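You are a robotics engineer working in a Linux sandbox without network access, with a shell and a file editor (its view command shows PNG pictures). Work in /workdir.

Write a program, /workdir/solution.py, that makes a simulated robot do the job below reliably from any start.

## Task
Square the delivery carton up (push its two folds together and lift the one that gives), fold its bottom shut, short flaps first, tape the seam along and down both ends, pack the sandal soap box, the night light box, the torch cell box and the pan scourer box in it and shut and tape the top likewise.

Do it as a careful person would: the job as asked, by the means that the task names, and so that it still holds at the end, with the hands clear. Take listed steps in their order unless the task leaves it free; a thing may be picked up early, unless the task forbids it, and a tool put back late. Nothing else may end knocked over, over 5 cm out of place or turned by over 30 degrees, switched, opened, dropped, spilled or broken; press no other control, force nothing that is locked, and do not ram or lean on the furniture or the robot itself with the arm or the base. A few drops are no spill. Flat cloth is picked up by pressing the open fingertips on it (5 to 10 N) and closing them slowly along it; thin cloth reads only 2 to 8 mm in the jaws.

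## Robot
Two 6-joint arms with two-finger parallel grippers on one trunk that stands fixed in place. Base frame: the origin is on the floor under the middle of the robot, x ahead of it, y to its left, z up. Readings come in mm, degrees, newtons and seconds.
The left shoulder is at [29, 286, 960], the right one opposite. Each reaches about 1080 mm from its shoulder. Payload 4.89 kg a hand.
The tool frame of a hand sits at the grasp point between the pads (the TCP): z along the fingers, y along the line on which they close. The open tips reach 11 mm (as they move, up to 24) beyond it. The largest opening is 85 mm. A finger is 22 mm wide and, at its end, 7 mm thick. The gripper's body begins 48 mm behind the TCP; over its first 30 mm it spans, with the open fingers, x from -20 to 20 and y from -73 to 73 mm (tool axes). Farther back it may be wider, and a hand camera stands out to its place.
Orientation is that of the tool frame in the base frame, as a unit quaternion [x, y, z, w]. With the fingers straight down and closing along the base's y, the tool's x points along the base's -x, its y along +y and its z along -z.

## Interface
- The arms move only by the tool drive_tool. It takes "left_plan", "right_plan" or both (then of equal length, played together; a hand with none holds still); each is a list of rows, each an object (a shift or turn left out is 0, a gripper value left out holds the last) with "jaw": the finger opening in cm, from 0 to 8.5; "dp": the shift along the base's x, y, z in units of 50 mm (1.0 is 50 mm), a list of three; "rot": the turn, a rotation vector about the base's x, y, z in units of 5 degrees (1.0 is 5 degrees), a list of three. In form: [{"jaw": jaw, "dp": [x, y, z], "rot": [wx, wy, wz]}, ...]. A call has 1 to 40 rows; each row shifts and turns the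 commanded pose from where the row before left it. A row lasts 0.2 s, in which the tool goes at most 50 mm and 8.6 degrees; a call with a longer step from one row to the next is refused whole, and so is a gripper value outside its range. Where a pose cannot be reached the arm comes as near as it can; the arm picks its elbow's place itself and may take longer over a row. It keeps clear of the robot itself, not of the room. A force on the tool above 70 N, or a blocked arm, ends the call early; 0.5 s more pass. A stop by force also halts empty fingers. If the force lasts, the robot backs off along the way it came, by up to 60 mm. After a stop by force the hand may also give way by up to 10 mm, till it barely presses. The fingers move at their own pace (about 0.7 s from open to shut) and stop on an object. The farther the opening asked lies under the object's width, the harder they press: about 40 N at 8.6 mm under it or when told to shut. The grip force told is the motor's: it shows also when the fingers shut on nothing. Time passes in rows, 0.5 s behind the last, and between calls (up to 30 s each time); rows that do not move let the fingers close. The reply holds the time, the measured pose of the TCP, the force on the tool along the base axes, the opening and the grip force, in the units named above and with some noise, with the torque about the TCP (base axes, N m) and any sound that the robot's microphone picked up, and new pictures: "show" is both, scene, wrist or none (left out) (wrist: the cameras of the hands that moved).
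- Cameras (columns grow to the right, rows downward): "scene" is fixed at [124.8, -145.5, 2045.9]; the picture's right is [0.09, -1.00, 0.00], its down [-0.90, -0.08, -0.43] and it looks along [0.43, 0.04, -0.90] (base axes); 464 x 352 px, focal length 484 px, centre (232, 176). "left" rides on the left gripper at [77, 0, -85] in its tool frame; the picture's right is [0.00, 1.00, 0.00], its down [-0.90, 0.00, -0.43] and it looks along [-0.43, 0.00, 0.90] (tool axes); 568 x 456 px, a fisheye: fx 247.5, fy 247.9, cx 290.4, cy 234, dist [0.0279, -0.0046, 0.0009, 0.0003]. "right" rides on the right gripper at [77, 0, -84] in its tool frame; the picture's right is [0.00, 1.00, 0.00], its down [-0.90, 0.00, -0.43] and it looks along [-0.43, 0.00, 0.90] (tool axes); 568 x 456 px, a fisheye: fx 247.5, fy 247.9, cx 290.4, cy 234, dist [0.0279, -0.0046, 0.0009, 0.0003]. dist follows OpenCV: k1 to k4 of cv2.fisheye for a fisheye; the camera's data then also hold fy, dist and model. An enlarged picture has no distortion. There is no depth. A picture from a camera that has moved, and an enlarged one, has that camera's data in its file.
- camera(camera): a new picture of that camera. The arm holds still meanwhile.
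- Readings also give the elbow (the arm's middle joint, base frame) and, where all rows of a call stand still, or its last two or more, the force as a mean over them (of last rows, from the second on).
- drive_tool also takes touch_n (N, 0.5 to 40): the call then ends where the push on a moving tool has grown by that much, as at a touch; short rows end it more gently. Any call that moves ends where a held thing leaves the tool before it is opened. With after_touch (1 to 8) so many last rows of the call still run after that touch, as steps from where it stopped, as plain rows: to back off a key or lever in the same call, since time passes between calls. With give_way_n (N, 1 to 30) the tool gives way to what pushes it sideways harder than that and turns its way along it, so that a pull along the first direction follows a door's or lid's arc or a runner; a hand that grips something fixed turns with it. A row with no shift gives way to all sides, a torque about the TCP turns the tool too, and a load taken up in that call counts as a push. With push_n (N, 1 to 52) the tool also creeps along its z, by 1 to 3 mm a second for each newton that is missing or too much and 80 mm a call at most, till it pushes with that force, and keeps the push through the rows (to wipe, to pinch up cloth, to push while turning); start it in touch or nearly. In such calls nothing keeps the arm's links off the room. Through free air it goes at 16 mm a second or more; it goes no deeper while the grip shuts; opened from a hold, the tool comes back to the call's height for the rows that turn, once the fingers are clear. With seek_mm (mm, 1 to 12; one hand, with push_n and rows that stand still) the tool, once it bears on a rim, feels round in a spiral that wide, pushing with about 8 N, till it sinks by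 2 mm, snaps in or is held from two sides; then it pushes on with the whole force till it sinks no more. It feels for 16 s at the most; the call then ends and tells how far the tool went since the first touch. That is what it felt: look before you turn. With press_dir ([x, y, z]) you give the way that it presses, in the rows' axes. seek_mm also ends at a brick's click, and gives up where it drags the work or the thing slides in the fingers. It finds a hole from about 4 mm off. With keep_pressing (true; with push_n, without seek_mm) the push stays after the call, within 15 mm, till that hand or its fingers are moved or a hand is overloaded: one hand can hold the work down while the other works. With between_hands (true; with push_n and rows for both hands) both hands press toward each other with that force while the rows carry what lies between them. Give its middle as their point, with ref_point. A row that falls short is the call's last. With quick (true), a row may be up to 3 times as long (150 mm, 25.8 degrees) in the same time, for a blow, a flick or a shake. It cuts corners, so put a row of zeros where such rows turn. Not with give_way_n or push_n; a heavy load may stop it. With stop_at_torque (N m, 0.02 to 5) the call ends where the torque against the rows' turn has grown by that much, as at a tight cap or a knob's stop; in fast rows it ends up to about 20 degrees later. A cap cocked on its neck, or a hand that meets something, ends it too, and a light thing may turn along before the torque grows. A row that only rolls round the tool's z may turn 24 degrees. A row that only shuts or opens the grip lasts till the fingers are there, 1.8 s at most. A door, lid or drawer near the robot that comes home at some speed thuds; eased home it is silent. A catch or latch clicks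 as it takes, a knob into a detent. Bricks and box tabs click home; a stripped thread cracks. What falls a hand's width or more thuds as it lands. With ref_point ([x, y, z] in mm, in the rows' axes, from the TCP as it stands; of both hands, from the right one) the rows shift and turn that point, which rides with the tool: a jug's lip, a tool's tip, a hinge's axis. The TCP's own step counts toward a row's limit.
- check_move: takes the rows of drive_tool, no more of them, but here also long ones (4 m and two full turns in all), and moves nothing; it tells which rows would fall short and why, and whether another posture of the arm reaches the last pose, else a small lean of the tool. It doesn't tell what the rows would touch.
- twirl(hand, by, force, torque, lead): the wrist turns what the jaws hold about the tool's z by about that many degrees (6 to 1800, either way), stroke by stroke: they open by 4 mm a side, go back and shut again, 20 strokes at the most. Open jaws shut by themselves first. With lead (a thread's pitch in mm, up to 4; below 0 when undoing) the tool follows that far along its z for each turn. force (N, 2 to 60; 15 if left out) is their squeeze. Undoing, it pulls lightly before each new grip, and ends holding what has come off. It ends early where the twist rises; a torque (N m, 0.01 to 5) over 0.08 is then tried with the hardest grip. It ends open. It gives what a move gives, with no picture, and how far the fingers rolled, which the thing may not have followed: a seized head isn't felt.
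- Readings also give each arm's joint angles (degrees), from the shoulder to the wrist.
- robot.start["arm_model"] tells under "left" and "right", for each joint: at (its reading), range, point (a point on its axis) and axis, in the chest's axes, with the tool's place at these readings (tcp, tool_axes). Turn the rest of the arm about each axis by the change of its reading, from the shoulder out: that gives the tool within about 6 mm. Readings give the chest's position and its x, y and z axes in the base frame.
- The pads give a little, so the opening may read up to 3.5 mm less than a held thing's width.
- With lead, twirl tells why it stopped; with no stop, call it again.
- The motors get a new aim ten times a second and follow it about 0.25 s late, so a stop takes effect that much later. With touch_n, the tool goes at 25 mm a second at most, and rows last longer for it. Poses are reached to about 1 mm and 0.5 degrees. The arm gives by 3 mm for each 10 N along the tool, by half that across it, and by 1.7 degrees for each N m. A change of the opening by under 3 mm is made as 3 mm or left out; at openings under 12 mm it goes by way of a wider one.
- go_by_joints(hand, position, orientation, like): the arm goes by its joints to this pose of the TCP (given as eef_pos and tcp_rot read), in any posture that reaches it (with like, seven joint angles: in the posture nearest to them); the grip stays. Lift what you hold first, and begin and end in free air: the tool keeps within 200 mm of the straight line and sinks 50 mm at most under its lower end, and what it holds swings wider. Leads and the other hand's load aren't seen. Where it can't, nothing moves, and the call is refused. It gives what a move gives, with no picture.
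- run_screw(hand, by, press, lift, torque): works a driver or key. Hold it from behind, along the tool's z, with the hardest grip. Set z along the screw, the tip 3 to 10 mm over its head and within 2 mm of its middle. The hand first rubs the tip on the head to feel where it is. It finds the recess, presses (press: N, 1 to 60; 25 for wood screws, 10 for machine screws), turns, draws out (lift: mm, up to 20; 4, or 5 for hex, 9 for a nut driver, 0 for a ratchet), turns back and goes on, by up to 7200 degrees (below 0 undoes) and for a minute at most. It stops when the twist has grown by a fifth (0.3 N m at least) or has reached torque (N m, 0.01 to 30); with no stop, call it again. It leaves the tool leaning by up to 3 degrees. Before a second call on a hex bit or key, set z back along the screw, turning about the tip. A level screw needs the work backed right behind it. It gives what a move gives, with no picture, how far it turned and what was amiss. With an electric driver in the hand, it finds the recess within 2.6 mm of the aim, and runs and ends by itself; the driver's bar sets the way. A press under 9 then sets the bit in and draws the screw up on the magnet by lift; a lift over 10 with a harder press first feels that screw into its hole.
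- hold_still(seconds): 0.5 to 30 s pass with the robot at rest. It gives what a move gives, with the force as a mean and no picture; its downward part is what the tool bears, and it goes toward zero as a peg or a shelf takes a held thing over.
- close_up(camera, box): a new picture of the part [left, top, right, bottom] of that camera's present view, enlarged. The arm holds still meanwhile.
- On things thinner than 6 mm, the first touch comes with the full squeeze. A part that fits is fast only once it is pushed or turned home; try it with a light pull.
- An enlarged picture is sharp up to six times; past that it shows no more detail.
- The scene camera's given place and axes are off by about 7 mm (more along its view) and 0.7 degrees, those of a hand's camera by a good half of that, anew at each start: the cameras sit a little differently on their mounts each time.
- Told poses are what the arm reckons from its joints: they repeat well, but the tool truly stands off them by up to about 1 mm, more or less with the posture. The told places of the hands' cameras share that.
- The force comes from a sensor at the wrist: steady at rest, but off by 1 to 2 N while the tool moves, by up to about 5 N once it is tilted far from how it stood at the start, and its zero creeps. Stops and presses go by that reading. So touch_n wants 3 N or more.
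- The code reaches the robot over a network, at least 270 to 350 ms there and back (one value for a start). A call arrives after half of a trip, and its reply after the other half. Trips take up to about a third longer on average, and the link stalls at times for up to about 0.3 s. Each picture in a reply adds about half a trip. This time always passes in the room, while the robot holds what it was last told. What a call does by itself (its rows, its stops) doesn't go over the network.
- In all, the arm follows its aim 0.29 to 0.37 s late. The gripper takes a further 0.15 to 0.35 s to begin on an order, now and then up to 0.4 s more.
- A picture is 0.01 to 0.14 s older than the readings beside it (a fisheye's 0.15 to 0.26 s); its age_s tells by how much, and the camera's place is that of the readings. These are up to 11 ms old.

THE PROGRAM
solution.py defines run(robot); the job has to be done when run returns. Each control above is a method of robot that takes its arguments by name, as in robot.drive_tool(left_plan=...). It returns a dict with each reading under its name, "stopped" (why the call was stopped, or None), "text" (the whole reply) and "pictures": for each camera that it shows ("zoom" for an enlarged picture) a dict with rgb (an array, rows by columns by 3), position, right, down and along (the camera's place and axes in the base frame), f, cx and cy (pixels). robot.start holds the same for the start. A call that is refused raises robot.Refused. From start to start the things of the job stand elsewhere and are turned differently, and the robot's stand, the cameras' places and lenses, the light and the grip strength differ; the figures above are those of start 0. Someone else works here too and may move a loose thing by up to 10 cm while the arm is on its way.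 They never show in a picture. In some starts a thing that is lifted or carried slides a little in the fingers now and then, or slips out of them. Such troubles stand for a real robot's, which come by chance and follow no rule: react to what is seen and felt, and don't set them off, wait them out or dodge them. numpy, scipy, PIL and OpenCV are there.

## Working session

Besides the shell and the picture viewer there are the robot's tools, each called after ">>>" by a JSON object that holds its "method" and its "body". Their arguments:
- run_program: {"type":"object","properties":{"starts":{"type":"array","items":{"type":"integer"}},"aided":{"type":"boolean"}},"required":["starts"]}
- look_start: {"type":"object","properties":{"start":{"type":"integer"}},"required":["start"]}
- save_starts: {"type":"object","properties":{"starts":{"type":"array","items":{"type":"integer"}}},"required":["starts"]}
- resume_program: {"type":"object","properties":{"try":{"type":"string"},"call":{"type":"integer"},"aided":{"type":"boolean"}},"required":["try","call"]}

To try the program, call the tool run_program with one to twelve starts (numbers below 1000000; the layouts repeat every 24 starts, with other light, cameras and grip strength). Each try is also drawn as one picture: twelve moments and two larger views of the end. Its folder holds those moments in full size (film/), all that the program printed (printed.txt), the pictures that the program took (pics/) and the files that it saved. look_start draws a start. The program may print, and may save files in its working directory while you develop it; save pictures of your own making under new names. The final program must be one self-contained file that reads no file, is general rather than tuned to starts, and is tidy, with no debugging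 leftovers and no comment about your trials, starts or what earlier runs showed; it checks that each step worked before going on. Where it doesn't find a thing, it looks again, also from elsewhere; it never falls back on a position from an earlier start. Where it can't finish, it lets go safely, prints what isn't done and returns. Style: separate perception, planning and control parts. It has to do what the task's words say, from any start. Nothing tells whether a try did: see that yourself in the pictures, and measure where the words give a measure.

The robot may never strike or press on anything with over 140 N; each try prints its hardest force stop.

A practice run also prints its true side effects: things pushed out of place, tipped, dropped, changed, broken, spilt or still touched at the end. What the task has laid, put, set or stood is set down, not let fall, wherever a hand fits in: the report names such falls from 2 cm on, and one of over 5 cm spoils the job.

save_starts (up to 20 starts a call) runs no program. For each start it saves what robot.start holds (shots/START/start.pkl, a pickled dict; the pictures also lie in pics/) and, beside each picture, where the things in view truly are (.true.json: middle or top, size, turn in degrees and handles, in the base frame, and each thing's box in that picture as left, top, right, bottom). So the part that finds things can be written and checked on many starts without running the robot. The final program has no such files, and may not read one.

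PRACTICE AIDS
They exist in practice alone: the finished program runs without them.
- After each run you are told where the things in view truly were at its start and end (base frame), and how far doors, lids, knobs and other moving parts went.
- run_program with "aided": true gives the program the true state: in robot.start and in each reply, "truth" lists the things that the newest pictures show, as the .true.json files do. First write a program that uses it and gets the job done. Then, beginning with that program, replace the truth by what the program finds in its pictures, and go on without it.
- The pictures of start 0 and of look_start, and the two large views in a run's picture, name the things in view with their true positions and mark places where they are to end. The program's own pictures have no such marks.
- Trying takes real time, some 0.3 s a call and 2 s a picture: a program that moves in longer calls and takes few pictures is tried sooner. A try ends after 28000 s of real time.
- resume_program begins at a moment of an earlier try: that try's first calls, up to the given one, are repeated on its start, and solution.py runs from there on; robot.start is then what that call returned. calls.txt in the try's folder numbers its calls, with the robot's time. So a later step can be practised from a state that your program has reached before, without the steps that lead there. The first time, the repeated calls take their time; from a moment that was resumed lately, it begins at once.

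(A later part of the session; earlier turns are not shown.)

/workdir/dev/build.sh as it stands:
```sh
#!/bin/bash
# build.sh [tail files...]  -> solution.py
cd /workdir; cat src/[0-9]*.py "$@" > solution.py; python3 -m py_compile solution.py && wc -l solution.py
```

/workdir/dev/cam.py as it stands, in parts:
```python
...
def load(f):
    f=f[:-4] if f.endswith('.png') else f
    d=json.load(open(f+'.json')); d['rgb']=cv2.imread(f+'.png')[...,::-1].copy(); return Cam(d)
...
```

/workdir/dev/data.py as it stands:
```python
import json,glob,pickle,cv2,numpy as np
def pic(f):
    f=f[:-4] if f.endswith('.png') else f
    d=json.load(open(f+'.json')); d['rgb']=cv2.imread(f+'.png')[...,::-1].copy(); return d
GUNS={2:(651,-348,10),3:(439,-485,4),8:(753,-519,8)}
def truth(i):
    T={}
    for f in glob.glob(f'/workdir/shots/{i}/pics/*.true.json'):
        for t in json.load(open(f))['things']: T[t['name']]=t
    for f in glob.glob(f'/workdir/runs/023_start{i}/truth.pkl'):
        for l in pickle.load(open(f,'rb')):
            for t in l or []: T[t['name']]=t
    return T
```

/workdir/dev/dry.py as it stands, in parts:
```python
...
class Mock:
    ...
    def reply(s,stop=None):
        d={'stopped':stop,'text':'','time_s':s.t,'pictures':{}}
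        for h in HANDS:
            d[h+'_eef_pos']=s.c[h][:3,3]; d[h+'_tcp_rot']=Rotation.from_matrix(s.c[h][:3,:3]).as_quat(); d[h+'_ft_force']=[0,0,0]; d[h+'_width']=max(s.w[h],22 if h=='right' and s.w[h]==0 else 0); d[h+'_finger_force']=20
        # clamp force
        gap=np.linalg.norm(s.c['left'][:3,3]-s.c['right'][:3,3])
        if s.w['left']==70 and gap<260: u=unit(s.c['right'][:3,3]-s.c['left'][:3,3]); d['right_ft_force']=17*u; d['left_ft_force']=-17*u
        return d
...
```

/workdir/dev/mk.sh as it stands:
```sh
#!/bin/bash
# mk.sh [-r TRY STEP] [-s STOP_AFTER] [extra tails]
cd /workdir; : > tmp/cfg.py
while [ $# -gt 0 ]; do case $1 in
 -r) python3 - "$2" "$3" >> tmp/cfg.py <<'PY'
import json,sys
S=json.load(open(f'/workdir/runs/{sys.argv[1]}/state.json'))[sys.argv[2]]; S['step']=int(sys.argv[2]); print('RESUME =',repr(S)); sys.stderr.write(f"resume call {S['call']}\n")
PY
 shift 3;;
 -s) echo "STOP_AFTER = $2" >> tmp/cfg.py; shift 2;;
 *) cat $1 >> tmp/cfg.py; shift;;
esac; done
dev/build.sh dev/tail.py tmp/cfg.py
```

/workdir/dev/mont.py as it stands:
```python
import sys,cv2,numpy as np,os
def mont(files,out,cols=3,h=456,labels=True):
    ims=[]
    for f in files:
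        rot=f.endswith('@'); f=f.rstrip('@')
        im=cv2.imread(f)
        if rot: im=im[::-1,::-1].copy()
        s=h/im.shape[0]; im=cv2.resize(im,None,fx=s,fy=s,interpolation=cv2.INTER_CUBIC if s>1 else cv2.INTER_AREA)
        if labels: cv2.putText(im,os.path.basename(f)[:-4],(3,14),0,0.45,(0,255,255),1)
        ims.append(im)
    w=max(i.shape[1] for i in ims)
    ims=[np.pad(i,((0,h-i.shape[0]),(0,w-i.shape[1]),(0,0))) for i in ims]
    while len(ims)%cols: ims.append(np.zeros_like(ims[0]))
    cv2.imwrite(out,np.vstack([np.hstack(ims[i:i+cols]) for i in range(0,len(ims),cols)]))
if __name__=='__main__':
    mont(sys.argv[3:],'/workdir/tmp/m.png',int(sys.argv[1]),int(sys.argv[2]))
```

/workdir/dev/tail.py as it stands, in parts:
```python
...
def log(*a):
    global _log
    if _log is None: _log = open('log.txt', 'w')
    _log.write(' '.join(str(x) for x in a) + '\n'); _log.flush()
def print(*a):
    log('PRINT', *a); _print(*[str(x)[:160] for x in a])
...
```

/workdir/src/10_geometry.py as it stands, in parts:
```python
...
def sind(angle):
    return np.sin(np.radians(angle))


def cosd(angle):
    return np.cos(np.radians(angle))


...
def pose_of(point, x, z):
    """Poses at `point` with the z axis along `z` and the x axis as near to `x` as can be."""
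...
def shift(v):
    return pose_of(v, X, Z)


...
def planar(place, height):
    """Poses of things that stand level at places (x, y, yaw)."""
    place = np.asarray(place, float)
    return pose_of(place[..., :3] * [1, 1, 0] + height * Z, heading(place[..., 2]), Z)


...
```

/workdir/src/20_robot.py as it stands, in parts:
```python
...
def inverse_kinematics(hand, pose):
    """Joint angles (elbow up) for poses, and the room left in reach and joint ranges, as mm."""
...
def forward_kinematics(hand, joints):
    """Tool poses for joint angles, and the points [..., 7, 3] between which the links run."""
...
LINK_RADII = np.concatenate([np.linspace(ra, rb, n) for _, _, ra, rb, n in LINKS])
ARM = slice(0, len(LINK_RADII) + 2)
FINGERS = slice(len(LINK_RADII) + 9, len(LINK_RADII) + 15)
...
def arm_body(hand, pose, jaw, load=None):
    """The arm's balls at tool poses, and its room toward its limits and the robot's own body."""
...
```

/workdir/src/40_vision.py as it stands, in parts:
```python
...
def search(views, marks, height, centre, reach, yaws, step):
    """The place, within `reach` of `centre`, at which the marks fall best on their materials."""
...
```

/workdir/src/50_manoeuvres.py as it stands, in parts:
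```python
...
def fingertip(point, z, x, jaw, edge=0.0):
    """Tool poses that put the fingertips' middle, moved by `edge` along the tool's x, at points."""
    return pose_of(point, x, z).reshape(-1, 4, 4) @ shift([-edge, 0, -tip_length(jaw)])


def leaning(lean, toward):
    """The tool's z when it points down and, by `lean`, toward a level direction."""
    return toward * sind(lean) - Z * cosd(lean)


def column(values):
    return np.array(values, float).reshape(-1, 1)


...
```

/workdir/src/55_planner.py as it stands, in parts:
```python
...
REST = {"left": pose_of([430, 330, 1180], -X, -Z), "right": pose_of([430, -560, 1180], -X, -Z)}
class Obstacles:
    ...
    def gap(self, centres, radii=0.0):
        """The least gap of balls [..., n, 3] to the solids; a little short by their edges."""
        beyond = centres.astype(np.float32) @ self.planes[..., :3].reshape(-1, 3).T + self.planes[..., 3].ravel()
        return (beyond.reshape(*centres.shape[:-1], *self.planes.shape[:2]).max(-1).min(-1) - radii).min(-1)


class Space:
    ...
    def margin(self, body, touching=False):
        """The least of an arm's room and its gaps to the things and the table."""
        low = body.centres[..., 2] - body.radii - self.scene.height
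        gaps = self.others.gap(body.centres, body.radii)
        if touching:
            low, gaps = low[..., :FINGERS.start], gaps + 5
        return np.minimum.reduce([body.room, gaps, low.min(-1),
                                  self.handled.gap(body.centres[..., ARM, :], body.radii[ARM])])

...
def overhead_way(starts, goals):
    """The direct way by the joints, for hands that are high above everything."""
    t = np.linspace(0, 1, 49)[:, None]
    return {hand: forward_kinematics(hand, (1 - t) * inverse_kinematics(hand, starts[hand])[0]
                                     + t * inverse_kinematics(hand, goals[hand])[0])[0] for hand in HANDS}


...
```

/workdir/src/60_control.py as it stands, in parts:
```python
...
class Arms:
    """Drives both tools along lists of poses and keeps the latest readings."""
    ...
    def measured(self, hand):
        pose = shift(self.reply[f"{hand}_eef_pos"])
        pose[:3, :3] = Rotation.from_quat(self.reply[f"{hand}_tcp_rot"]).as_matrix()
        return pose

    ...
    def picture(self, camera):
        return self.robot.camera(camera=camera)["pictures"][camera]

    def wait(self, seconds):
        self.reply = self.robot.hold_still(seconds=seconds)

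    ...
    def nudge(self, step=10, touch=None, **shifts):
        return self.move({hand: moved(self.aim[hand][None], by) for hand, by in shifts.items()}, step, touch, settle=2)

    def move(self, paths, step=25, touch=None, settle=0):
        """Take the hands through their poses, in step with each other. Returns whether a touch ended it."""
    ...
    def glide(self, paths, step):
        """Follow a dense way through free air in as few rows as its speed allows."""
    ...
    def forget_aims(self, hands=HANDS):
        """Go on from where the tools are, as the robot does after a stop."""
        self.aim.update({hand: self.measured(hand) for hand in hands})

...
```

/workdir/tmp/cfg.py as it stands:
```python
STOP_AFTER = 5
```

```bash
cd /workdir && cut -c1-230 runs/025_start1/log.txt; cat runs/025_start1/texts.txt | head -40 | cut -c1-300; head -14 runs/025_start1/calls.txt
```

```text
== 0 find the things (call 0, t 0)
  1 t2 find_things:1580 r7 L[ 529.   185.2 1149.6] F[-0.1 -0.2 -0.6] w85/0 R[ 659.  -339.9 1149.9] F[ 0.5 -0.2  0.1] w85/0 
  2 t4 survey_views:1478 r5 L[ 560.3  120.2 1149.6] F[ 0.3  0.3 -0.4] w85/0 R[ 559.9 -439.9 1150. ] F[0.6 0.5 0.2] w85/0 
  3 cam left
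  4 cam right
  5 t9 survey_views:1478 r14 L[ 579.6    0.2 1089.9] F[ 0.2  0.5 -0.1] w85/0 R[ 580.8 -339.7 1090.5] F[-0.4 -0.3  0.8] w85/0 
  6 cam left
  7 cam right
  8 t17 survey_views:1478 r26 L[ 579.6   -0.1 1090.1] F[ 0.1  0.  -0.1] w85/0 R[ 580.1 -358.6 1090.4] F[-0.4 -0.6  0.4] w85/0 
  9 cam left
  10 cam right
  11 cam scene
    discover carton True [ 513.7 -310.4   89.9] TRUE [ 514. -161.  742.  -90.]
    discover tray True [586.3 122.5 108.3] TRUE [586. 121. 747. 108.]
    discover tape gun True [ 412.4 -657.9   25.2] TRUE [ 412. -658.  769.   25.]
    discover torch cell box True [548.2 113.3 109.5] TRUE [547. 112. 758. 110.]
    discover night light box True [624.2 130.8 106.3] TRUE [624. 129. 762. 106.]
    discover sandal soap box True [695.5 163.  110.5] TRUE [696. 161. 760. 111.]
    discover pan scourer box True [475.2  81.3 105.8] TRUE [476.  80. 763. 105.]
  12 t38 travel:1469 r12 L[353.9  -9.8 864.7] F[ 0.4  0.1 -0.1] w60/0 R[ 429.9 -559.  1180.4] F[0.6 0.3 0.3] w85/0 
  13 t41 find_things:1593 r7 L[354.2 -10.1 779.3] F[0.3 0.2 0.3] w60/0 
  14 t44 find_things:1594 r25 L[354.5 -10.5 758.6] F[0.  0.2 0.8] w60/0 stopped in row 12 (left hand): the force on the tool changed by as much as was asked; the 
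  15 t46 find_things:1596 r0 L[354.5 -10.5 758.7] F[0.1 0.1 0.3] w60/0 R[ 430.1 -559.1 1180.3] F[0.7 0.2 0.2] w85/0 
    height 740.2 
      carton [ 513.7 -160.4  -90.1] TRUE [ 514. -161.  742.  -90.] 
      tape gun [ 412.5 -657.8   25.2] TRUE [ 412. -658.  769.   25.] 
      tray [586.5 122.6 108.3] TRUE [586. 121. 747. 108.] 
      leaflet [ 862.8 -270.8  -94. ] TRUE [ 856. -277.  873.  -94.] 
      torch cell box [548.3 113.3 109.4] TRUE [547. 112. 758. 110.] 
      night light box [624.2 130.7 106.3] TRUE [624. 129. 762. 106.] 
      sandal soap box [695.5 162.9 110.3] TRUE [696. 161. 760. 111.] 
      pan scourer box [475.3  81.3 105.8] TRUE [476.  80. 763. 105.]
  16 t49 find_things:1598 r5 L[353.3  -9.8 865. ] F[ 0.   0.1 -0.5] w60/0 
== 1 make the tape gun ready (call 16, t 49)
== 2 make room round the carton (call 16, t 49)
== 3 square the carton up (call 16, t 49)
  17 t53 travel:1469 r14 L[513.3 -26.9 890.2] F[-0.1  0.3 -0.3] w60/0 R[ 513.3 -450.8  888.9] F[ 0.3 -0.1 -0.3] w60/0 
  18 cam left
  19 cam right
    locate carton [ 514.1 -160.9  -90.1] share 1.00 moved 0.8 spread [0.5 0.4 0.2] TRUE [ 514. -161.  742.  -90.]
    confirm True [ 514.1 -160.9  -90.1] []
  20 t61 square_up:1624 r13 L[514.5 -36.2 760.4] F[0.  0.5 0.1] w60/0 R[ 513.7 -443.6  760.9] F[0.5 0.2 0.5] w60/0 
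  21 t64 square_up:1627 r12 R[ 514.  -426.2  760.4] F[-0.1 -0.1  0.4] w60/0 stopped in row 12 (right hand): the force on the tool changed by as much as was asked; the
  22 t68 square_up:1628 r14 R[ 513.8 -414.6  789.4] F[  0.  -29.5   3.5] w60/0 
  23 t74 square_up:1629 r28 L[ 514.5 -176.   762.5] F[ 2.4  2.6 -1.3] w60/0 R[ 513.1 -348.2  885.1] F[ 3.3 -1.2  2.6] w60/0 
  24 t95 square_up:1630 r0 L[ 514.5 -175.9  762.4] F[ 2.7  2.1 -1. ] w60/0 R[ 512.9 -348.1  884.9] F[ 2.6 -0.4  2.5] w60/0 
  25 t99 square_up:1631 r15 L[ 513.8 -178.3  763.5] F[ 1.8  1.  -0.4] w60/0 R[ 513.6 -451.2  913. ] F[-1.   0.4 21.9] w63/8 
  26 t101 square_up:1632 r8 L[ 514.4 -146.3  848.2] F[ 1.8  0.5 -0.8] w60/0 R[ 512.  -473.4  936.4] F[ 0.7  0.4 -0.5] w60/0 stopped in row 5 (right hand): the held thing left the tool; the commanded pose is now the
  27 t103 square_up:1632 r4 L[ 514.  -132.9  933.6] F[ 1.8  0.5 -0.7] w60/0 R[ 513.4 -481.3  974.1] F[ 1.2  0.2 -0.3] w60/0 
  28 t106 travel:1469 r12 L[ 359.8 -266.  1019.2] F[ 0.8  0.3 -0.4] w85/0 R[ 459.  -365.9 1063.8] F[-1.1 -0.7  0.5] w85/0 
  29 cam left
  30 cam right
    locate carton [ 514.2 -332.7  -89.8   83.4] share 0.88 moved 22.3 spread [0.3 0.6 0.2 0.3] TRUE [ 514. -333.  742.  -90.]
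PRINT Could not square the carton up: the carton has sprung back
  31 t110 back_off:1552 r4 L[ 360.1 -265.9 1038.8] F[ 0.8  0.1 -0.4] w85/0 R[ 458.7 -365.9 1083. ] F[-0.6 -0.5  0.1] w85/0 
  32 t113 back_off:1552 r5 L[ 359.9 -266.  1079.1] F[ 0.9  0.  -0.5] w85/0 R[ 458.5 -365.8 1122.6] F[-1.2 -0.4  0.1] w85/0 
  33 t117 back_off:1552 r6 L[ 359.8 -265.6 1139.1] F[ 0.6  0.2 -0.7] w85/0 R[ 458.9 -365.4 1182.8] F[-1.   0.   0.2] w85/0 
== 3 square the carton up (call 33, t 117)
  34 t120 travel:1469 r10 L[ 514.  -182.5  950.1] F[ 0.3  0.  -0.2] w60/0 R[ 514.5 -520.5  929.8] F[0.7 0.1 0.1] w60/0 
  35 cam left
  36 cam right
    locate carton [ 514.5 -332.4  -89.6   82.9] share 0.93 moved 0.8 spread [0.4 0.5 0.3 0.4] TRUE [ 514. -333.  742.  -90.]
    confirm True [ 514.3 -332.6  -89.8] [83.2]
  37 t131 square_up:1624 r19 L[ 513.2 -201.3  762.5] F[ 1.4  0.7 -0.3] w60/0 R[ 514.7 -510.8  895.4] F[ 1.  -0.5  0. ] w60/0 
  38 t138 square_up:1629 r30 L[ 514.  -266.2  762. ] F[ 2.9  5.7 -0.7] w60/0 R[ 514.2 -440.4  883.5] F[ 1.8 -3.6  0.8] w60/0 
  39 t159 square_up:1630 r0 L[ 514.1 -266.2  762.2] F[ 3.2  6.  -0.8] w60/0 R[ 514.2 -440.5  883.5] F[ 1.9 -4.2  1.2] w60/0 
  40 t163 square_up:1631 r15 L[ 513.7 -269.7  762.9] F[1.8 0.7 0. ] w60/0 R[ 514.7 -543.   902.5] F[0.8 0.5 0.2] w60/0 
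  41 t166 square_up:1632 r8 L[ 514.  -225.1  933.1] F[ 1.8  0.6 -0.8] w60/0 R[ 514.3 -573.1  972.2] F[0.9 0.4 0.5] w60/0 
  42 t170 travel:1469 r12 L[ 360.5 -357.4 1019.3] F[ 1.   0.4 -0.7] w85/0 R[ 459.7 -457.6 1061.9] F[-0.7 -0.3  0.6] w85/0 
  43 cam left
  44 cam right
    locate carton [ 515.2 -415.2  -89.6   92.9] share 0.91 moved 12.9 spread [0.3 0.4 0.2 0.2] TRUE [ 515. -416.  742.  -90.]
== 4 stand the carton up (call 44, t 170)
    place for carton [ 515.2 -365.2  -90. ]
  45 t210 travel:1469 r40 L[ 500.4 -263.5  935.8] F[2.3 0.3 0.3] w70/0 R[ 508.1 -575.6  962.7] F[-0.7  0.2  1. ] w70/0 
  46 t213 travel:1469 r10 L[ 512.3 -231.5  929.7] F[2.3 1.  0.5] w70/0 R[ 513.8 -596.4  935.1] F[-1.5  0.5  1. ] w70/0 
  47 cam left
  48 cam right
    locate carton [ 513.8 -415.6  -89.3   93.4] share 0.78 moved 1.9 spread [0.3 0.4 0.2 0.3] TRUE [ 515. -416.  742.  -90.]
    confirm True [ 514.6 -415.4  -89.5] [93.1]
  49 t218 carry:1672 r7 L[ 512.3 -259.8  840.7] F[2.8 0.9 0.2] w70/0 R[ 513.2 -569.7  830.7] F[-1.2  0.2  0.4] w70/0 stopped in row 7 (left hand): the arm was blocked (forearm on something outside); the comm
PRINT Could not stand the carton up: stopped in row 7 (left hand): the arm was blocked (forearm on something outside); the commanded pose is now the measured one
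  50 t220 back_off:1552 r4 L[ 512.2 -259.6  861. ] F[2.4 0.9 0. ] w70/0 R[ 513.  -569.2  850.4] F[-1.3  0.4  0. ] w70/0 
  51 t223 back_off:1552 r5 L[ 512.1 -259.6  900.7] F[2.3 1.2 0.3] w70/0 R[ 513.1 -569.8  890.2] F[-0.8  0.9  0.5] w70/0 
  52 t226 back_off:1552 r6 L[ 512.6 -259.8  960.9] F[ 2.9  0.9 -0.2] w70/0 R[ 513.3 -569.4  950. ] F[-1.1 -0.2  0.5] w70/0 
== 4 stand the carton up (call 52, t 226)
    place for carton [ 514.6 -365.4  -90. ]
  53 t255 travel:1469 r3 L[ 511.6 -230.9  930.2] F[2.9 0.8 0.5] w70/0 R[ 513.9 -598.5  934.8] F[-1.4 -0.1  0.1] w70/0 
  54 cam left
  55 cam right
    locate carton [ 513.7 -415.6  -89.3   93. ] share 0.79 moved 1.3 spread [0.3 0.4 0.2 0.3] TRUE [ 515. -416.  742.  -90.]
    confirm True [ 514.4 -415.5  -89.5] [93.1]
  56 t260 carry:1672 r7 L[ 510.9 -259.8  840.6] F[2.8 1.  0.3] w70/0 R[ 512.6 -569.4  830.7] F[-1.3 -0.2  0.8] w70/0 stopped in row 7 (left hand): the arm was blocked (forearm on something outside); the comm
PRINT Could not stand the carton up: stopped in row 7 (left hand): the arm was blocked (forearm on something outside); the commanded pose is now the measured one
  57 t262 back_off:1552 r4 L[ 511.1 -259.7  860.5] F[ 2.7  1.3 -0.2] w70/0 R[ 512.1 -569.6  851. ] F[-1.8  0.3  0.4] w70/0 
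  58 t265 back_off:1552 r5 L[ 511.  -259.5  900.4] F[ 2.5  0.8 -0.2] w70/0 R[ 512.3 -569.6  890.8] F[-1.4  0.   0.1] w70/0 
  59 t269 back_off:1552 r6 L[ 511.2 -260.   960.2] F[ 2.6  1.1 -0.1] w70/0 R[ 512.  -569.3  950.5] F[-1.6  0.1  0.9] w70/0 
== 4 stand the carton up (call 59, t 269)
    place for carton [ 514.4 -365.5  -90. ]
  60 t297 travel:1469 r3 L[ 511.5 -231.5  929.5] F[2.8 0.8 0.6] w70/0 R[ 513.2 -598.2  935.3] F[-0.6 -0.2  0.7] w70/0 
  61 cam left
  62 cam right
    locate carton [ 513.7 -415.5  -89.3   92.4] share 0.78 moved 0.9 spread [0.3 0.4 0.2 0.3] TRUE [ 515. -416.  742.  -90.]
    confirm True [ 514.3 -415.4  -89.5] [93.]
  63 t302 carry:1672 r7 L[ 511.4 -259.4  838.2] F[ 2.7  1.1 -0.5] w70/0 R[ 513.  -569.9  829.9] F[-2.1 -0.5  0.6] w70/0 stopped in row 7 (left hand): the arm was blocked (forearm on something outside); the comm
PRINT Could not stand the carton up: stopped in row 7 (left hand): the arm was blocked (forearm on something outside); the commanded pose is now the measured one
  64 t304 back_off:1552 r4 L[ 511.1 -259.1  857.9] F[2.4 0.7 0. ] w70/0 R[ 512.7 -569.5  849.8] F[-0.7 -0.3  0.2] w70/0 
  65 t307 back_off:1552 r5 L[ 511.2 -259.2  897.9] F[2.3 0.8 0. ] w70/0 R[ 512.7 -569.7  889.8] F[-0.9  0.2  0.1] w70/0 
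  66 t310 back_off:1552 r6 L[ 511.3 -259.6  958.2] F[2.5 1.5 0.1] w70/0 R[ 512.2 -569.4  949.4] F[-1.1 -0.6  0.8] w70/0 
  67 t316 travel:1469 r20 L[ 429.3  329.4 1180.3] F[ 0.1  0.1 -0.3] w70/0 R[ 429.6 -560.1 1180.1] F[0.2 0.2 0.7] w70/0 
PRINT Not done: stand the carton up; fold the bottom shut; tape the bottom; lay the carton on its side; set the carton on its bottom; open the top; pack the torch cell box; pack the night light box; pack the sandal soap box; pack 
--- 14 ['stopped', 'text', 'time_s', 'chest position', 'chest axes', 'stopped in row 12 (left hand)', 'truth', 'pictures']
time_s: 44.2
left_eef_pos: [354.5, -10.5, 758.6]
left_tcp_rot: [0.004, 1.0, -0.001, -0.001]
left_ft_force: [0.0, 0.2, 0.8]
left_moment: [-0.03, 0.02, 0.0]
left_width: 60.5
left_finger_force: 0.3
left_joint angles: [40.7, 28.0, 0.0, 120.6, 148.6, 89.8, 40.3]
left_elbow: [207.1, 284.9, 1335.1]
right_eef_pos: [430.1, -559.1, 1180.3]
right_tcp_rot: [0.003, 1.0, 0.002, 0.003]
right_ft_force: [0.8, -0.1, 0.2]
right_moment: [0.0, 0.1, 0.01]
right_width: 85.3
right_finger_force: 0.1
right_joint angles: [-40.6, -16.0, 0.0, 98.1, 82.2, 89.7, -40.3]
right_elbow: [-24.1, -338.1, 1368.9]
left joints allow a turn about the tool's z of: [210.0, -130.0]
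chest position: [-0.2, -0.2, 960.0]
chest axes: [[1.0, 0.0, 0.0], [0.0, 1.0, 0.0], [0.0, 0.0, 1.0]]
stopped in row 12 (left hand): the force on the tool changed by as much as was asked; the commanded pose now lies on the row's line, as far along as the tool got
--- 21 ['stopped', 'text', 'time_s', 'chest position', 'chest axes', 'stopped in row 12 (right hand)', 'truth', 'pictures']
time_s: 64.0
left_eef_pos: [514.4, -34.5, 760.2]
left_tcp_rot: [0.708, 0.706, 0.002, -0.002]
left_ft_force: [0.1, 1.2, 0.4]
left_moment: [0.0, 0.0, -0.04]
left_width: 60.5
left_finger_force: 0.4
left_joint angles: [33.1, 38.6, 0.0, 99.0, 137.4, 90.3, -57.1]
left_elbow: [279.0, 268.9, 1291.9]
right_eef_pos: [514.0, -426.2, 760.4]
right_tcp_rot: [-0.706, 0.708, 0.0, -0.001]
right_ft_force: [-0.1, -0.1, 0.4]
right_moment: [-0.04, -0.03, 0.01]
right_width: 60.5
right_finger_force: 0.0
right_joint angles: [-17.9, 22.1, 0.0, 131.5, 153.5, 90.1, -107.7]
right_elbow: [214.9, -461.9, 1354.1]
1 2.2 s drive_tool
2 4.2 s drive_tool
3 4.7 s camera
4 5.3 s camera
5 9.3 s drive_tool
6 9.7 s camera
7 10.3 s camera
8 16.7 s drive_tool
9 17.1 s camera
10 17.8 s camera
11 18.4 s camera
12 38.4 s drive_tool
13 40.8 s drive_tool
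14 44.2 s drive_tool
```

View /workdir/runs/025_start1/film.png

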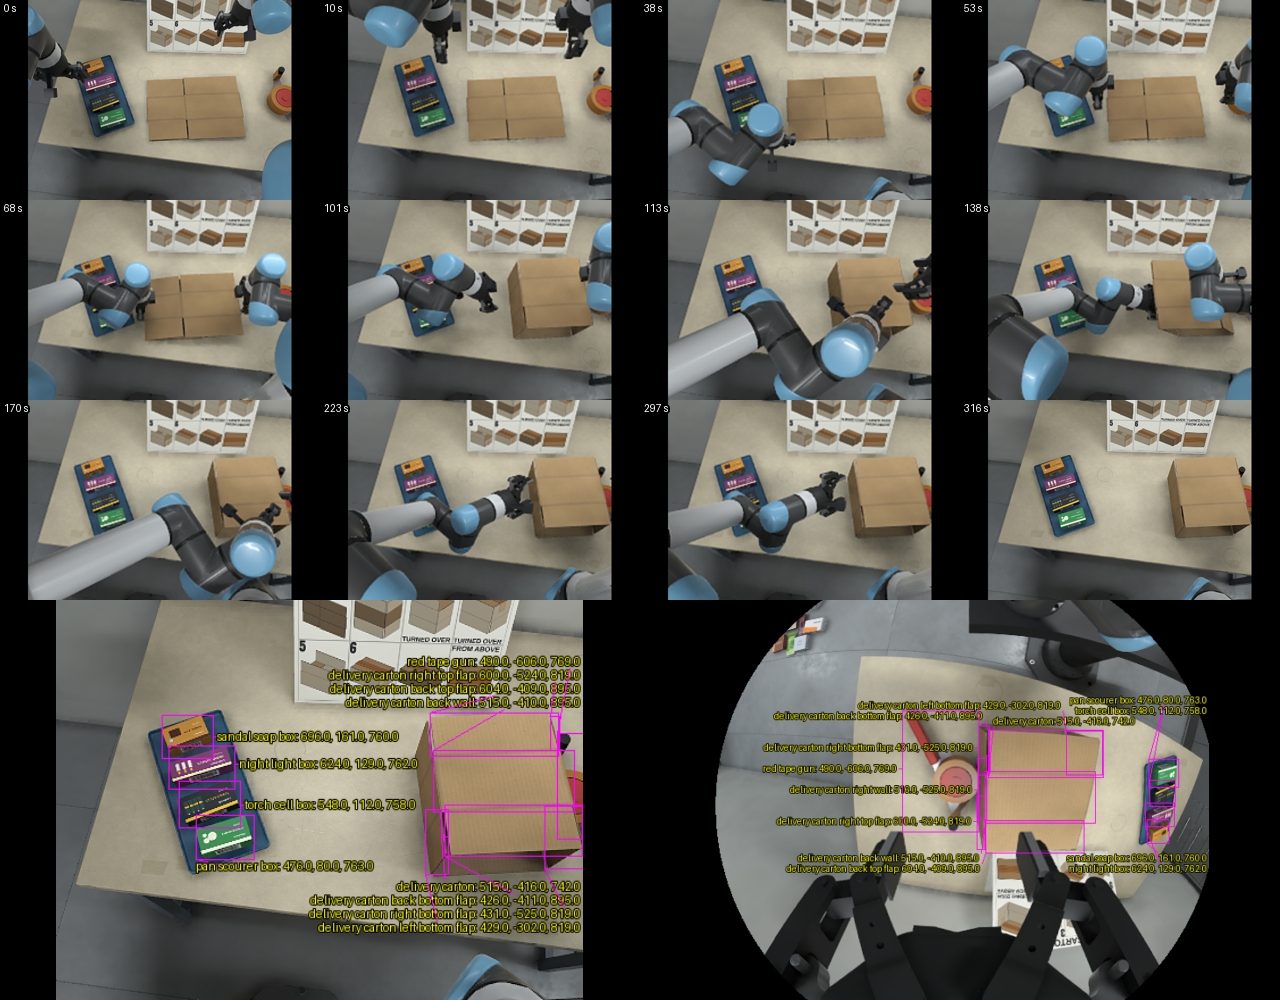

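```bash
cd /workdir && grep -A22 -- "--- 49" runs/025_start1/texts.txt | cut -c1-200 | grep -E "left|stopped"; cat > tmp/t.py <<'EOF'
exec(open('/workdir/dev/lib.py').read())
T=open('/workdir/runs/025_start1/texts.txt').read().split('--- 49')[1]
g=lambda k: np.array(eval(re.search(k+r': (\[.*\])',T).group(1)))
P=shift(g('left_eef_pos')); P[:3,:3]=Rotation.from_quat(g('left_tcp_rot')).as_matrix()
B=arm_body('left',P,70); print(B.joints,B.room)
for c,r in zip(B.centres[:24],B.radii): print(c,round(r),round(c[2]-r-740))
EOF
python3 tmp/t.py; ls runs/025_start1/film
```

```text
--- 49 ['stopped', 'text', 'time_s', 'the left forearm leant on something, up to 41 N', 'chest position', 'chest axes', 'hardest press of base, trunk or arm so far', 'stops so far', 'stopped in row 7 
left_eef_pos: [512.3, -259.8, 840.7]
left_tcp_rot: [-0.48, 0.703, -0.523, -0.03]
left_ft_force: [2.8, 0.9, 0.2]
left_mean force: [2.42, 1.99, -2.64]
left_moment: [0.08, 0.24, -0.39]
left_width: 70.3
left_finger_force: 0.2
left_joint angles: [42.5, 55.0, 0.0, 95.9, 213.1, 75.4, 120.0]
left_elbow: [312.2, 179.0, 1204.1]
left joints allow a turn about the tool's z of: [290.0, -50.0]
the left forearm leant on something, up to 41 N
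[ 42.5  55.   95.8 213.1  75.4 120. ] 139.9451890375914
[-33.3 318.3 960. ] 62 158
[  18.   271.2 1008.7] 62 207
[  69.3  224.1 1057.5] 61 256
[ 120.6  177.1 1106.2] 61 305
[ 171.9  130.  1154.9] 60 355
[ 223.3   82.9 1203.7] 60 404
[ 311.8  179.4 1203.7] 52 412
[ 331.9  161.  1154.7] 51 364
[ 352.   142.5 1105.8] 49 317
[ 372.1  124.1 1056.9] 48 269
[ 392.2  105.7 1008. ] 46 222
[412.3  87.2 959.1] 45 174
[432.4  68.8 910.2] 43 127
[452.5  50.4 861.3] 42 79
[452.5  50.4 861.3] 42 79
[409.5   3.6 861.3] 42 79
[366.6 -43.2 861.3] 42 79
[360.4 -37.5 845.3] 42 63
[380.7 -56.1 897.5] 42 116
[400.9 -74.7 949.7] 42 168
[393.5 -62.5 957. ] 41 176
[ 420.2 -106.8  930.8] 41 150
[ 447.9 -152.7  903.8] 40 124
[ 473.2 -194.8  879. ] 28 111
00_0s.png
01_10s.png
02_38s.png
03_53s.png
04_68s.png
05_101s.png
06_113s.png
07_138s.png
08_170s.png
09_223s.png
10_297s.png
11_316s.png
```

```bash
cd /workdir && grep -A32 -- "--- 49" runs/025_start1/texts.txt | cut -c1-300 | tail -14;  grep -E "leant|left_eef|left_joint" runs/025_start1/texts.txt | tail -9; python3 dev/mont.py 2 600 runs/025_start1/film/09_223s.png runs/025_start1/film/10_297s.png; python3 -c "
import pickle,numpy as np
s=pickle.load(open('shots/1/start.pkl','rb')); print(s['arm_model']['left'])" | cut -c1-1500
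```

```text
right_elbow: [142.1, -515.0, 1366.1]
left joints allow a turn about the tool's z of: [290.0, -50.0]
right joints allow a turn about the tool's z of: [330.0, -20.0]
the left forearm leant on something, up to 41 N
chest position: [-0.2, -0.2, 960.0]
chest axes: [[1.0, 0.0, 0.0], [0.0, 1.0, 0.0], [0.0, 0.0, 1.0]]
hardest press of base, trunk or arm so far: 31 N
stops so far: 1
stopped in row 7 (left hand): the arm was blocked (forearm on something outside); the commanded pose is now the measured one
--- 56 ['stopped', 'text', 'time_s', 'the left forearm leant on something, up to 34 N', 'chest position', 'chest axes', 'hardest press of base, trunk or arm so far', 'stops so far', 'stopped in row 7 (left hand)', 'truth', 'pictures']
time_s: 260.0
left_eef_pos: [510.9, -259.8, 840.6]
left_tcp_rot: [-0.48, 0.703, -0.523, -0.03]
left_ft_force: [2.8, 1.0, 0.3]
the left forearm leant on something, up to 41 N
--- 56 ['stopped', 'text', 'time_s', 'the left forearm leant on something, up to 34 N', 'chest position', 'chest axes', 'hardest press of base, trunk or arm so far', 'stops so far', 'stopped in row 7 (left hand)', 'truth', 'pictures']
left_eef_pos: [510.9, -259.8, 840.6]
left_joint angles: [42.6, 55.0, 0.0, 96.0, 213.2, 75.4, 120.1]
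the left forearm leant on something, up to 34 N
--- 63 ['stopped', 'text', 'time_s', 'the left forearm leant on something, up to 38 N', 'chest position', 'chest axes', 'hardest press of base, trunk or arm so far', 'stops so far', 'stopped in row 7 (left hand)', 'truth', 'pictures']
left_eef_pos: [511.4, -259.4, 838.2]
left_joint angles: [42.6, 55.1, 0.0, 96.0, 212.9, 75.6, 119.8]
the left forearm leant on something, up to 38 N
{'at': [11.79, 6.14, 0.0, 106.56, 112.67, 89.99, 11.8], 'range': [[-170.0, 170.0], [-95.0, 112.0], [0.0, 0.0], [2.0, 164.0], [-66.0, 273.0], [-170.0, 170.0], [-175.0, 175.0]], 'point': [[60.0, 420.0, 0.0], [31.8, 284.9, 0.0], [31.8, 284.9, 0.0], [103.0, 403.9, 422.6], [457.1, 330.0, 271.3], [431.1, 205.6, 271.3], [528.9, 185.2, 171.3]], 'axis': [[0.0, 0.0, -1.0], [0.2043, 0.9789, 0.0], [0.0, 0.0, 0.0], [0.2043, 0.9789, 0.0], [-0.2043, -0.9789, 0.0], [0.9789, -0.2043, -0.0005], [0.0006, 0.0001, 1.0]], 'slides': [False, False, False, False, False, False, False], 'tcp': [528.9, 185.2, 29.2], 'tool_axes': [[-1.0, -0.0001, 0.0006], [-0.0001, 1.0, -0.0001], [-0.0006, -0.0001, -1.0]]}
```

View /workdir/tmp/m.png

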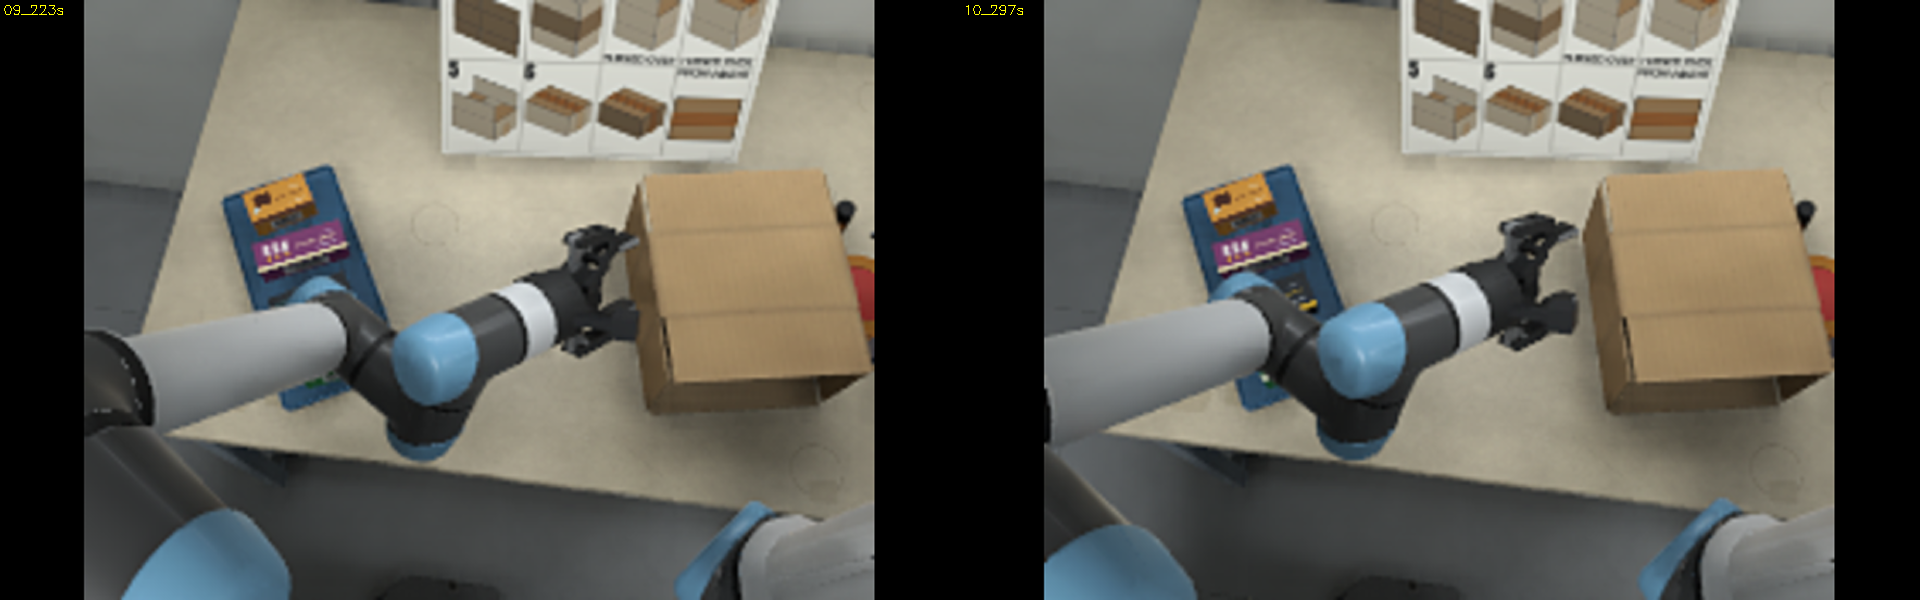

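```bash
cd /workdir && cat > dev/probe_link.py <<'EOF'
def _run(robot):
    arms=Arms(robot)
    arms.nudge(40, **{hand: Z * (1150 - aim[2, 3]) for hand, aim in arms.aim.items()})
    arms.glide(overhead_way(arms.aim, dict(left=pose_of([330,560,1200],-X,-Z), right=REST['right'])),48)
    def pose(radial,z,up,q1,q5,q6):
        span=np.hypot(radial,z-960); q3=np.arccos((span**2-425**2-392**2)/(2*425*392)); q2=np.arctan2(radial,z-960)-np.arctan2(392*np.sin(q3),425+392*np.cos(q3))
        q2,q3=np.degrees([q2,q3]); return forward_kinematics('right',[q1,q2,q3,q2+q3+up,q5,q6])[0]
    for radial,up,q1,q5,q6,z0 in ((456,80,8,25,-170,870),(456,0,8,15,-100,870),(570,30,8,15,-120,870),(456,-90,8,15,0,960),(570,120,8,15,150,870)):
        top=pose(radial,z0+110,up,q1,q5,q6)
        try:
            arms.glide(overhead_way(arms.aim, dict(left=arms.aim['left'], right=top)),40)
            arms.jaw['right']=0
            arms.move(dict(right=pose(radial,z0,up,q1,q5,q6)[None]),20,settle=2)
            for k in range(25):
                arms.nudge(2,touch=10,right=-4*Z)
                if 'leant' in arms.reply['text'] or arms.reply['stopped']: break
        except Failed as e: log('fail',e)
        q=inverse_kinematics('right',arms.measured('right'))[0]; pts=forward_kinematics('right',q)[1]
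        log('PROBE',radial,up,'q',q,'end',pts[3],'w1',pts[4],'wrist',pts[6],re.findall('.*leant.*',arms.reply['text']),arms.reply['stopped'])
        arms.forget_aims(); arms.nudge(20,right=170*Z)
EOF
dev/mk.sh dev/probe_link.py
```

```text
2041 solution.py
```

>>> {"method": "run_program", "body": {"starts": [1], "aided": true}}

```text
start 1: the program ran to its end; ended at 80 s after 31 calls; force stops 0; side effects: none; picture: runs/026_start1/film.png
truly, at the start (base frame, mm): delivery carton middle [514.0, -161.0, 742.0], turned -90.0 degrees; sandal soap box middle [696.0, 161.0, 760.0], turned 111.0 degrees; delivery carton inside top [469.0, -161.0, 818.0], turned -90.0 degrees; night light box middle [624.0, 129.0, 762.0], turned 106.0 degrees; torch cell box middle [547.0, 112.0, 758.0], turned 110.0 degrees; pan scourer box middle [476.0, 80.0, 763.0], turned 105.0 degrees; picking tray middle [586.0, 121.0, 747.0], turned 108.0 degrees; delivery carton back top flap middle [602.0, -311.0, 751.0], turned to 0.0 degrees (shut 90.0, open 0.0); carton leaflet middle [856.0, -277.0, 873.0], turned -94.0 degrees; delivery carton back wall middle [514.0, -311.0, 751.0], turned to 178.0 degrees (shut 90.0, open 0.0); delivery carton front top flap middle [603.0, -161.0, 742.0], turned to 0.0 degrees (shut 90.0, open 0.0); delivery carton left top flap middle [599.0, -126.0, 748.0], turned to 0.0 degrees (shut 90.0, open 0.0); delivery carton back bottom flap middle [425.0, -311.0, 751.0], turned to 0.0 degrees (shut 90.0, open 0.0); delivery carton left wall middle [514.0, -126.0, 748.0], turned to 2.0 degrees (shut 90.0, open 0.0); red tape gun middle [490.0, -603.0, 769.0], turned 25.0 degrees; delivery carton front bottom flap middle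 [425.0, -161.0, 742.0], turned to 0.0 degrees (shut 90.0, open 0.0)
truly, at the end (base frame, mm): delivery carton middle [515.0, -165.0, 742.0], turned -90.0 degrees; sandal soap box middle [696.0, 161.0, 760.0], turned 111.0 degrees; delivery carton inside top [470.0, -165.0, 818.0], turned -90.0 degrees; night light box middle [624.0, 129.0, 762.0], turned 106.0 degrees; torch cell box middle [547.0, 112.0, 758.0], turned 110.0 degrees; pan scourer box middle [476.0, 80.0, 763.0], turned 105.0 degrees; picking tray middle [586.0, 121.0, 747.0], turned 108.0 degrees; delivery carton left top flap middle [600.0, -131.0, 748.0], turned to 0.4 degrees (shut 90.0, open 0.0); delivery carton left wall middle [515.0, -130.0, 748.0], turned to 2.0 degrees (shut 90.0, open 0.0); delivery carton front top flap middle [604.0, -166.0, 742.0], turned to 0.0 degrees (shut 90.0, open 0.0); delivery carton left bottom flap middle [430.0, -130.0, 748.0], turned to 0.0 degrees (shut 90.0, open 0.0); delivery carton front bottom flap middle [426.0, -165.0, 742.0], turned to 0.0 degrees (shut 90.0, open 0.0); delivery carton back wall middle [514.0, -315.0, 751.0], turned to 178.0 degrees (shut 90.0, open 0.0); delivery carton back top flap middle [603.0, -316.0, 751.0], turned to 0.0 degrees (shut 90.0, open 0.0); delivery carton back bottom flap middle [425.0, -315.0, 751.0], turned to 0.0 degrees (shut 90.0, open 0.0); carton leaflet middle [856.0, -277.0, 873.0], turned -94.0 degrees
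truly, parts that move: delivery carton back top flap turns from 90 (shut) to 0 (open) degrees: 0 at the start, 0 to 0 on the way, 0 at the end; delivery carton back wall turns from 90 (shut) to 0 (open) degrees: 178 at the start, 178 to 178 on the way, 178 at the end; delivery carton front top flap turns from 90 (shut) to 0 (open) degrees: 0 at the start, 0 to 0 on the way, 0 at the end; delivery carton left top flap turns from 90 (shut) to 0 (open) degrees: 0 at the start, 0 to 0.4 on the way, 0.4 at the end; delivery carton back bottom flap turns from 90 (shut) to 0 (open) degrees: 0 at the start, 0 to 0 on the way, 0 at the end; delivery carton left wall turns from 90 (shut) to 0 (open) degrees: 2 at the start, 2 to 2.1 on the way, 2 at the end; delivery carton front bottom flap turns from 90 (shut) to 0 (open) degrees: 0 at the start, 0 to 0 on the way, 0 at the end; delivery carton left bottom flap turns from 90 (shut) to 0 (open) degrees: 0 at the start, 0 to 0 on the way, 0 at the end
CRASH , settle=2)
           ~~~~~~~~~^^^^^^^^^^^^^^^^^^^^^^^^^^^^^^^^^^^^^^^^^^^^^^^^^^^^^^^^^^^^^^^^^^^^^^^^^^^^^^^^^^^^^^^^^^^^^^^
  File "solution.py", line 1342, in move
    raise Failed(f"the {hand} hand did not get where it was sent")
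<run_path>.Failed: the right hand did not get where it was sent
```

```bash
cd /workdir && grep -E -B1 "PROBE|fail|Trace|Error" $(ls -d runs/* | tail -1)/log.txt | cut -c1-330
```

```text
  19 t48 _run:2036 r5 R[579.1   9.9 897.7] F[-2.   0.2  1. ] w0/19 
PROBE 456 80 q [   8.    56.4  108.5  245.1   25.  -170. ] end [ 510.8 -349.5  816.6] w1 [ 493.1 -223.7  816.6] wrist [ 510.  -221.4  915.2] ['the right forearm leant on something, up to 8 N'] None
--
  30 t76 _run:2036 r5 R[562.4  24.5 791.7] F[-9.4 15.9 47.8] w0/18 
fail the right hand did not get where it was sent
PROBE 456 0 q [  9.4  48.7 110.6 165.6  22.9 -94. ] end [ 510.9 -338.7  874.1] w1 [ 490.3 -213.3  874.1] wrist [ 588.3 -197.2  885.2] [] None
  31 t80 _run:2041 r11 R[559.4  21.4 946.1] F[-2.8 -0.6  0.2] w0/18 
Traceback (most recent call last):
```

```bash
cd /workdir
python3 - <<'EOF'
p='/workdir/src/20_robot.py'; s=open(p).read()
s=s.replace("ARM = slice(0, len(LINK_RADII) + 2)","LINK_BULGES = np.r_[np.zeros(6), np.linspace(10, 25, 7), 40, np.full(6, 14)]  # the links' housings are not round\nARM = slice(0, len(LINK_RADII) + 2)")
open(p,'w').write(s)
p='/workdir/src/55_planner.py'; s=open(p).read()
s=s.replace('''        low = body.centres[..., 2] - body.radii - self.scene.height
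        gaps = self.others.gap(body.centres, body.radii)''','''        radii = body.radii + np.pad(LINK_BULGES, (0, len(body.radii) - len(LINK_BULGES)))
        low = body.centres[..., 2] - radii - self.scene.height
        gaps = self.others.gap(body.centres, radii)''')
s=s.replace("self.handled.gap(body.centres[..., ARM, :], body.radii[ARM])","self.handled.gap(body.centres[..., ARM, :], radii[ARM])")
open(p,'w').write(s)
EOF
cat > dev/probe_sq.py <<'EOF'
def _run(robot):
    arms=Arms(robot); arms.jaw.update(left=60,right=60); F=planar([514,-161,-90],740); shove=150
    def left(angles, slides):
        lean = np.clip((angles - 40) * 0.7, 0, 48)
        return F@fingertip(X * (slides - 114) + Z * (1.5 + 22 * sind(lean)), leaning(lean, X), -X, 60, -11)
    def right(angles, slides):
        z = leaning(np.clip((angles - 50) * 0.5, 0, 30), X)
        fold = X * (slides + 106 + 150 * cosd(angles) + 5 * sind(angles)) + Z * (150 * sind(angles) + 6)
        return F@fingertip(fold + (12+np.clip((angles-60)*0.4,0,28)) * z, z, X, 60, -11)
    def go(a,**k):
        a=column(a); s=np.minimum(shove,150*(1-cosd(a))); r=arms.move(dict(left=left(a,s),right=right(a,s)),12,settle=2,**k)
        arms.picture('scene'); T=ROBOT.truth
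        log('A',a[-1],[(n[16:],t.get('centre'),{k:v for k,v in t.items() if k not in('name','centre','size','box','handles')}) for n,t in T.items() if n in('delivery carton','delivery carton left wall','delivery carton back wall','delivery carton right wall')]); T.clear()
        return r
    go(np.arange(25,101,5))
    for a in range(106,135,4):
        if go([a],touch=12): break
    arms.wait(10)
    for a in (115,100,85): go([a])
EOF
dev/mk.sh dev/probe_sq.py
```

```text
2042 solution.py
```

>>> {"method": "resume_program", "body": {"try": "runs/025_start1", "call": 22, "aided": true}}

```text
start 1: the program ran to its end; ended at 113 s after 23 calls; force stops 0; side effects: delivery box right is still touched; picture: runs/027_start1/film.png
truly, at the start (base frame, mm): delivery carton middle [514.0, -161.0, 742.0], turned -90.0 degrees; sandal soap box middle [696.0, 161.0, 760.0], turned 111.0 degrees; delivery carton inside top [469.0, -161.0, 818.0], turned -90.0 degrees; night light box middle [624.0, 129.0, 762.0], turned 106.0 degrees; torch cell box middle [547.0, 112.0, 758.0], turned 110.0 degrees; pan scourer box middle [476.0, 80.0, 763.0], turned 105.0 degrees; picking tray middle [586.0, 121.0, 747.0], turned 108.0 degrees; delivery carton back top flap middle [602.0, -311.0, 751.0], turned to 0.0 degrees (shut 90.0, open 0.0); carton leaflet middle [856.0, -277.0, 873.0], turned -94.0 degrees; delivery carton back wall middle [514.0, -311.0, 751.0], turned to 178.0 degrees (shut 90.0, open 0.0); delivery carton front top flap middle [603.0, -161.0, 742.0], turned to 0.0 degrees (shut 90.0, open 0.0); delivery carton left top flap middle [599.0, -126.0, 748.0], turned to 0.0 degrees (shut 90.0, open 0.0); delivery carton back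 bottom flap middle [425.0, -311.0, 751.0], turned to 0.0 degrees (shut 90.0, open 0.0); delivery carton left wall middle [514.0, -126.0, 748.0], turned to 2.0 degrees (shut 90.0, open 0.0); red tape gun middle [490.0, -603.0, 769.0], turned 25.0 degrees; delivery carton front bottom flap middle [425.0, -161.0, 742.0], turned to 0.0 degrees (shut 90.0, open 0.0)
truly, at the end (base frame, mm): delivery carton middle [517.0, -391.0, 742.0], turned -90.0 degrees; sandal soap box middle [696.0, 161.0, 760.0], turned 111.0 degrees; night light box middle [624.0, 129.0, 762.0], turned 106.0 degrees; torch cell box middle [547.0, 112.0, 758.0], turned 110.0 degrees; pan scourer box middle [476.0, 80.0, 763.0], turned 105.0 degrees; delivery carton left wall middle [517.0, -243.0, 808.0], turned to 118.8 degrees (shut 90.0, open 0.0); delivery carton right wall middle [518.0, -466.0, 810.0], turned to 118.8 degrees (shut 90.0, open 0.0); delivery carton back wall middle [517.0, -318.0, 877.0], turned to 61.2 degrees (shut 90.0, open 0.0); delivery carton left bottom flap middle [432.0, -243.0, 808.0], turned to -0.0 degrees (shut 90.0, open 0.0); delivery carton right bottom flap middle [433.0, -466.0, 810.0], turned to -0.0 degrees (shut 90.0, open 0.0); delivery carton left top flap middle [602.0, -242.0, 808.0], turned to -0.0 degrees (shut 90.0, open 0.0); delivery carton right top flap middle [602.0, -466.0, 810.0], turned to -0.0 degrees (shut 90.0, open 0.0); delivery carton back bottom flap middle [428.0, -318.0, 877.0], turned to 0.0 degrees (shut 90.0, open 0.0); delivery carton back top flap middle [606.0, -318.0, 877.0], turned to 0.0 degrees (shut 90.0, open 0.0); delivery carton front bottom flap middle [429.0, -391.0, 742.0], turned to 0.1 degrees (shut 90.0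, open 0.0); delivery carton front top flap middle [606.0, -390.0, 742.0], turned to 0.0 degrees (shut 90.0, open 0.0)
truly, parts that move: delivery carton back top flap turns from 90 (shut) to 0 (open) degrees: 0 at the start, 0 to 0 on the way, 0 at the end; delivery carton back wall turns from 90 (shut) to 0 (open) degrees: 178 at the start, 45 to 178 on the way, 61.2 at the end; delivery carton front top flap turns from 90 (shut) to 0 (open) degrees: 0 at the start, 0 to 0 on the way, 0 at the end; delivery carton left top flap turns from 90 (shut) to 0 (open) degrees: 0 at the start, 0 to 0 on the way, -0 at the end; delivery carton back bottom flap turns from 90 (shut) to 0 (open) degrees: 0 at the start, 0 to 0 on the way, 0 at the end; delivery carton left wall turns from 90 (shut) to 0 (open) degrees: 2 at the start, 2 to 135 on the way, 118.8 at the end; delivery carton front bottom flap turns from 90 (shut) to 0 (open) degrees: 0 at the start, 0 to 0.1 on the way, 0.1 at the end; delivery carton left bottom flap turns from 90 (shut) to 0 (open) degrees: 0 at the start, 0 to 0 on the way, -0 at the end
```

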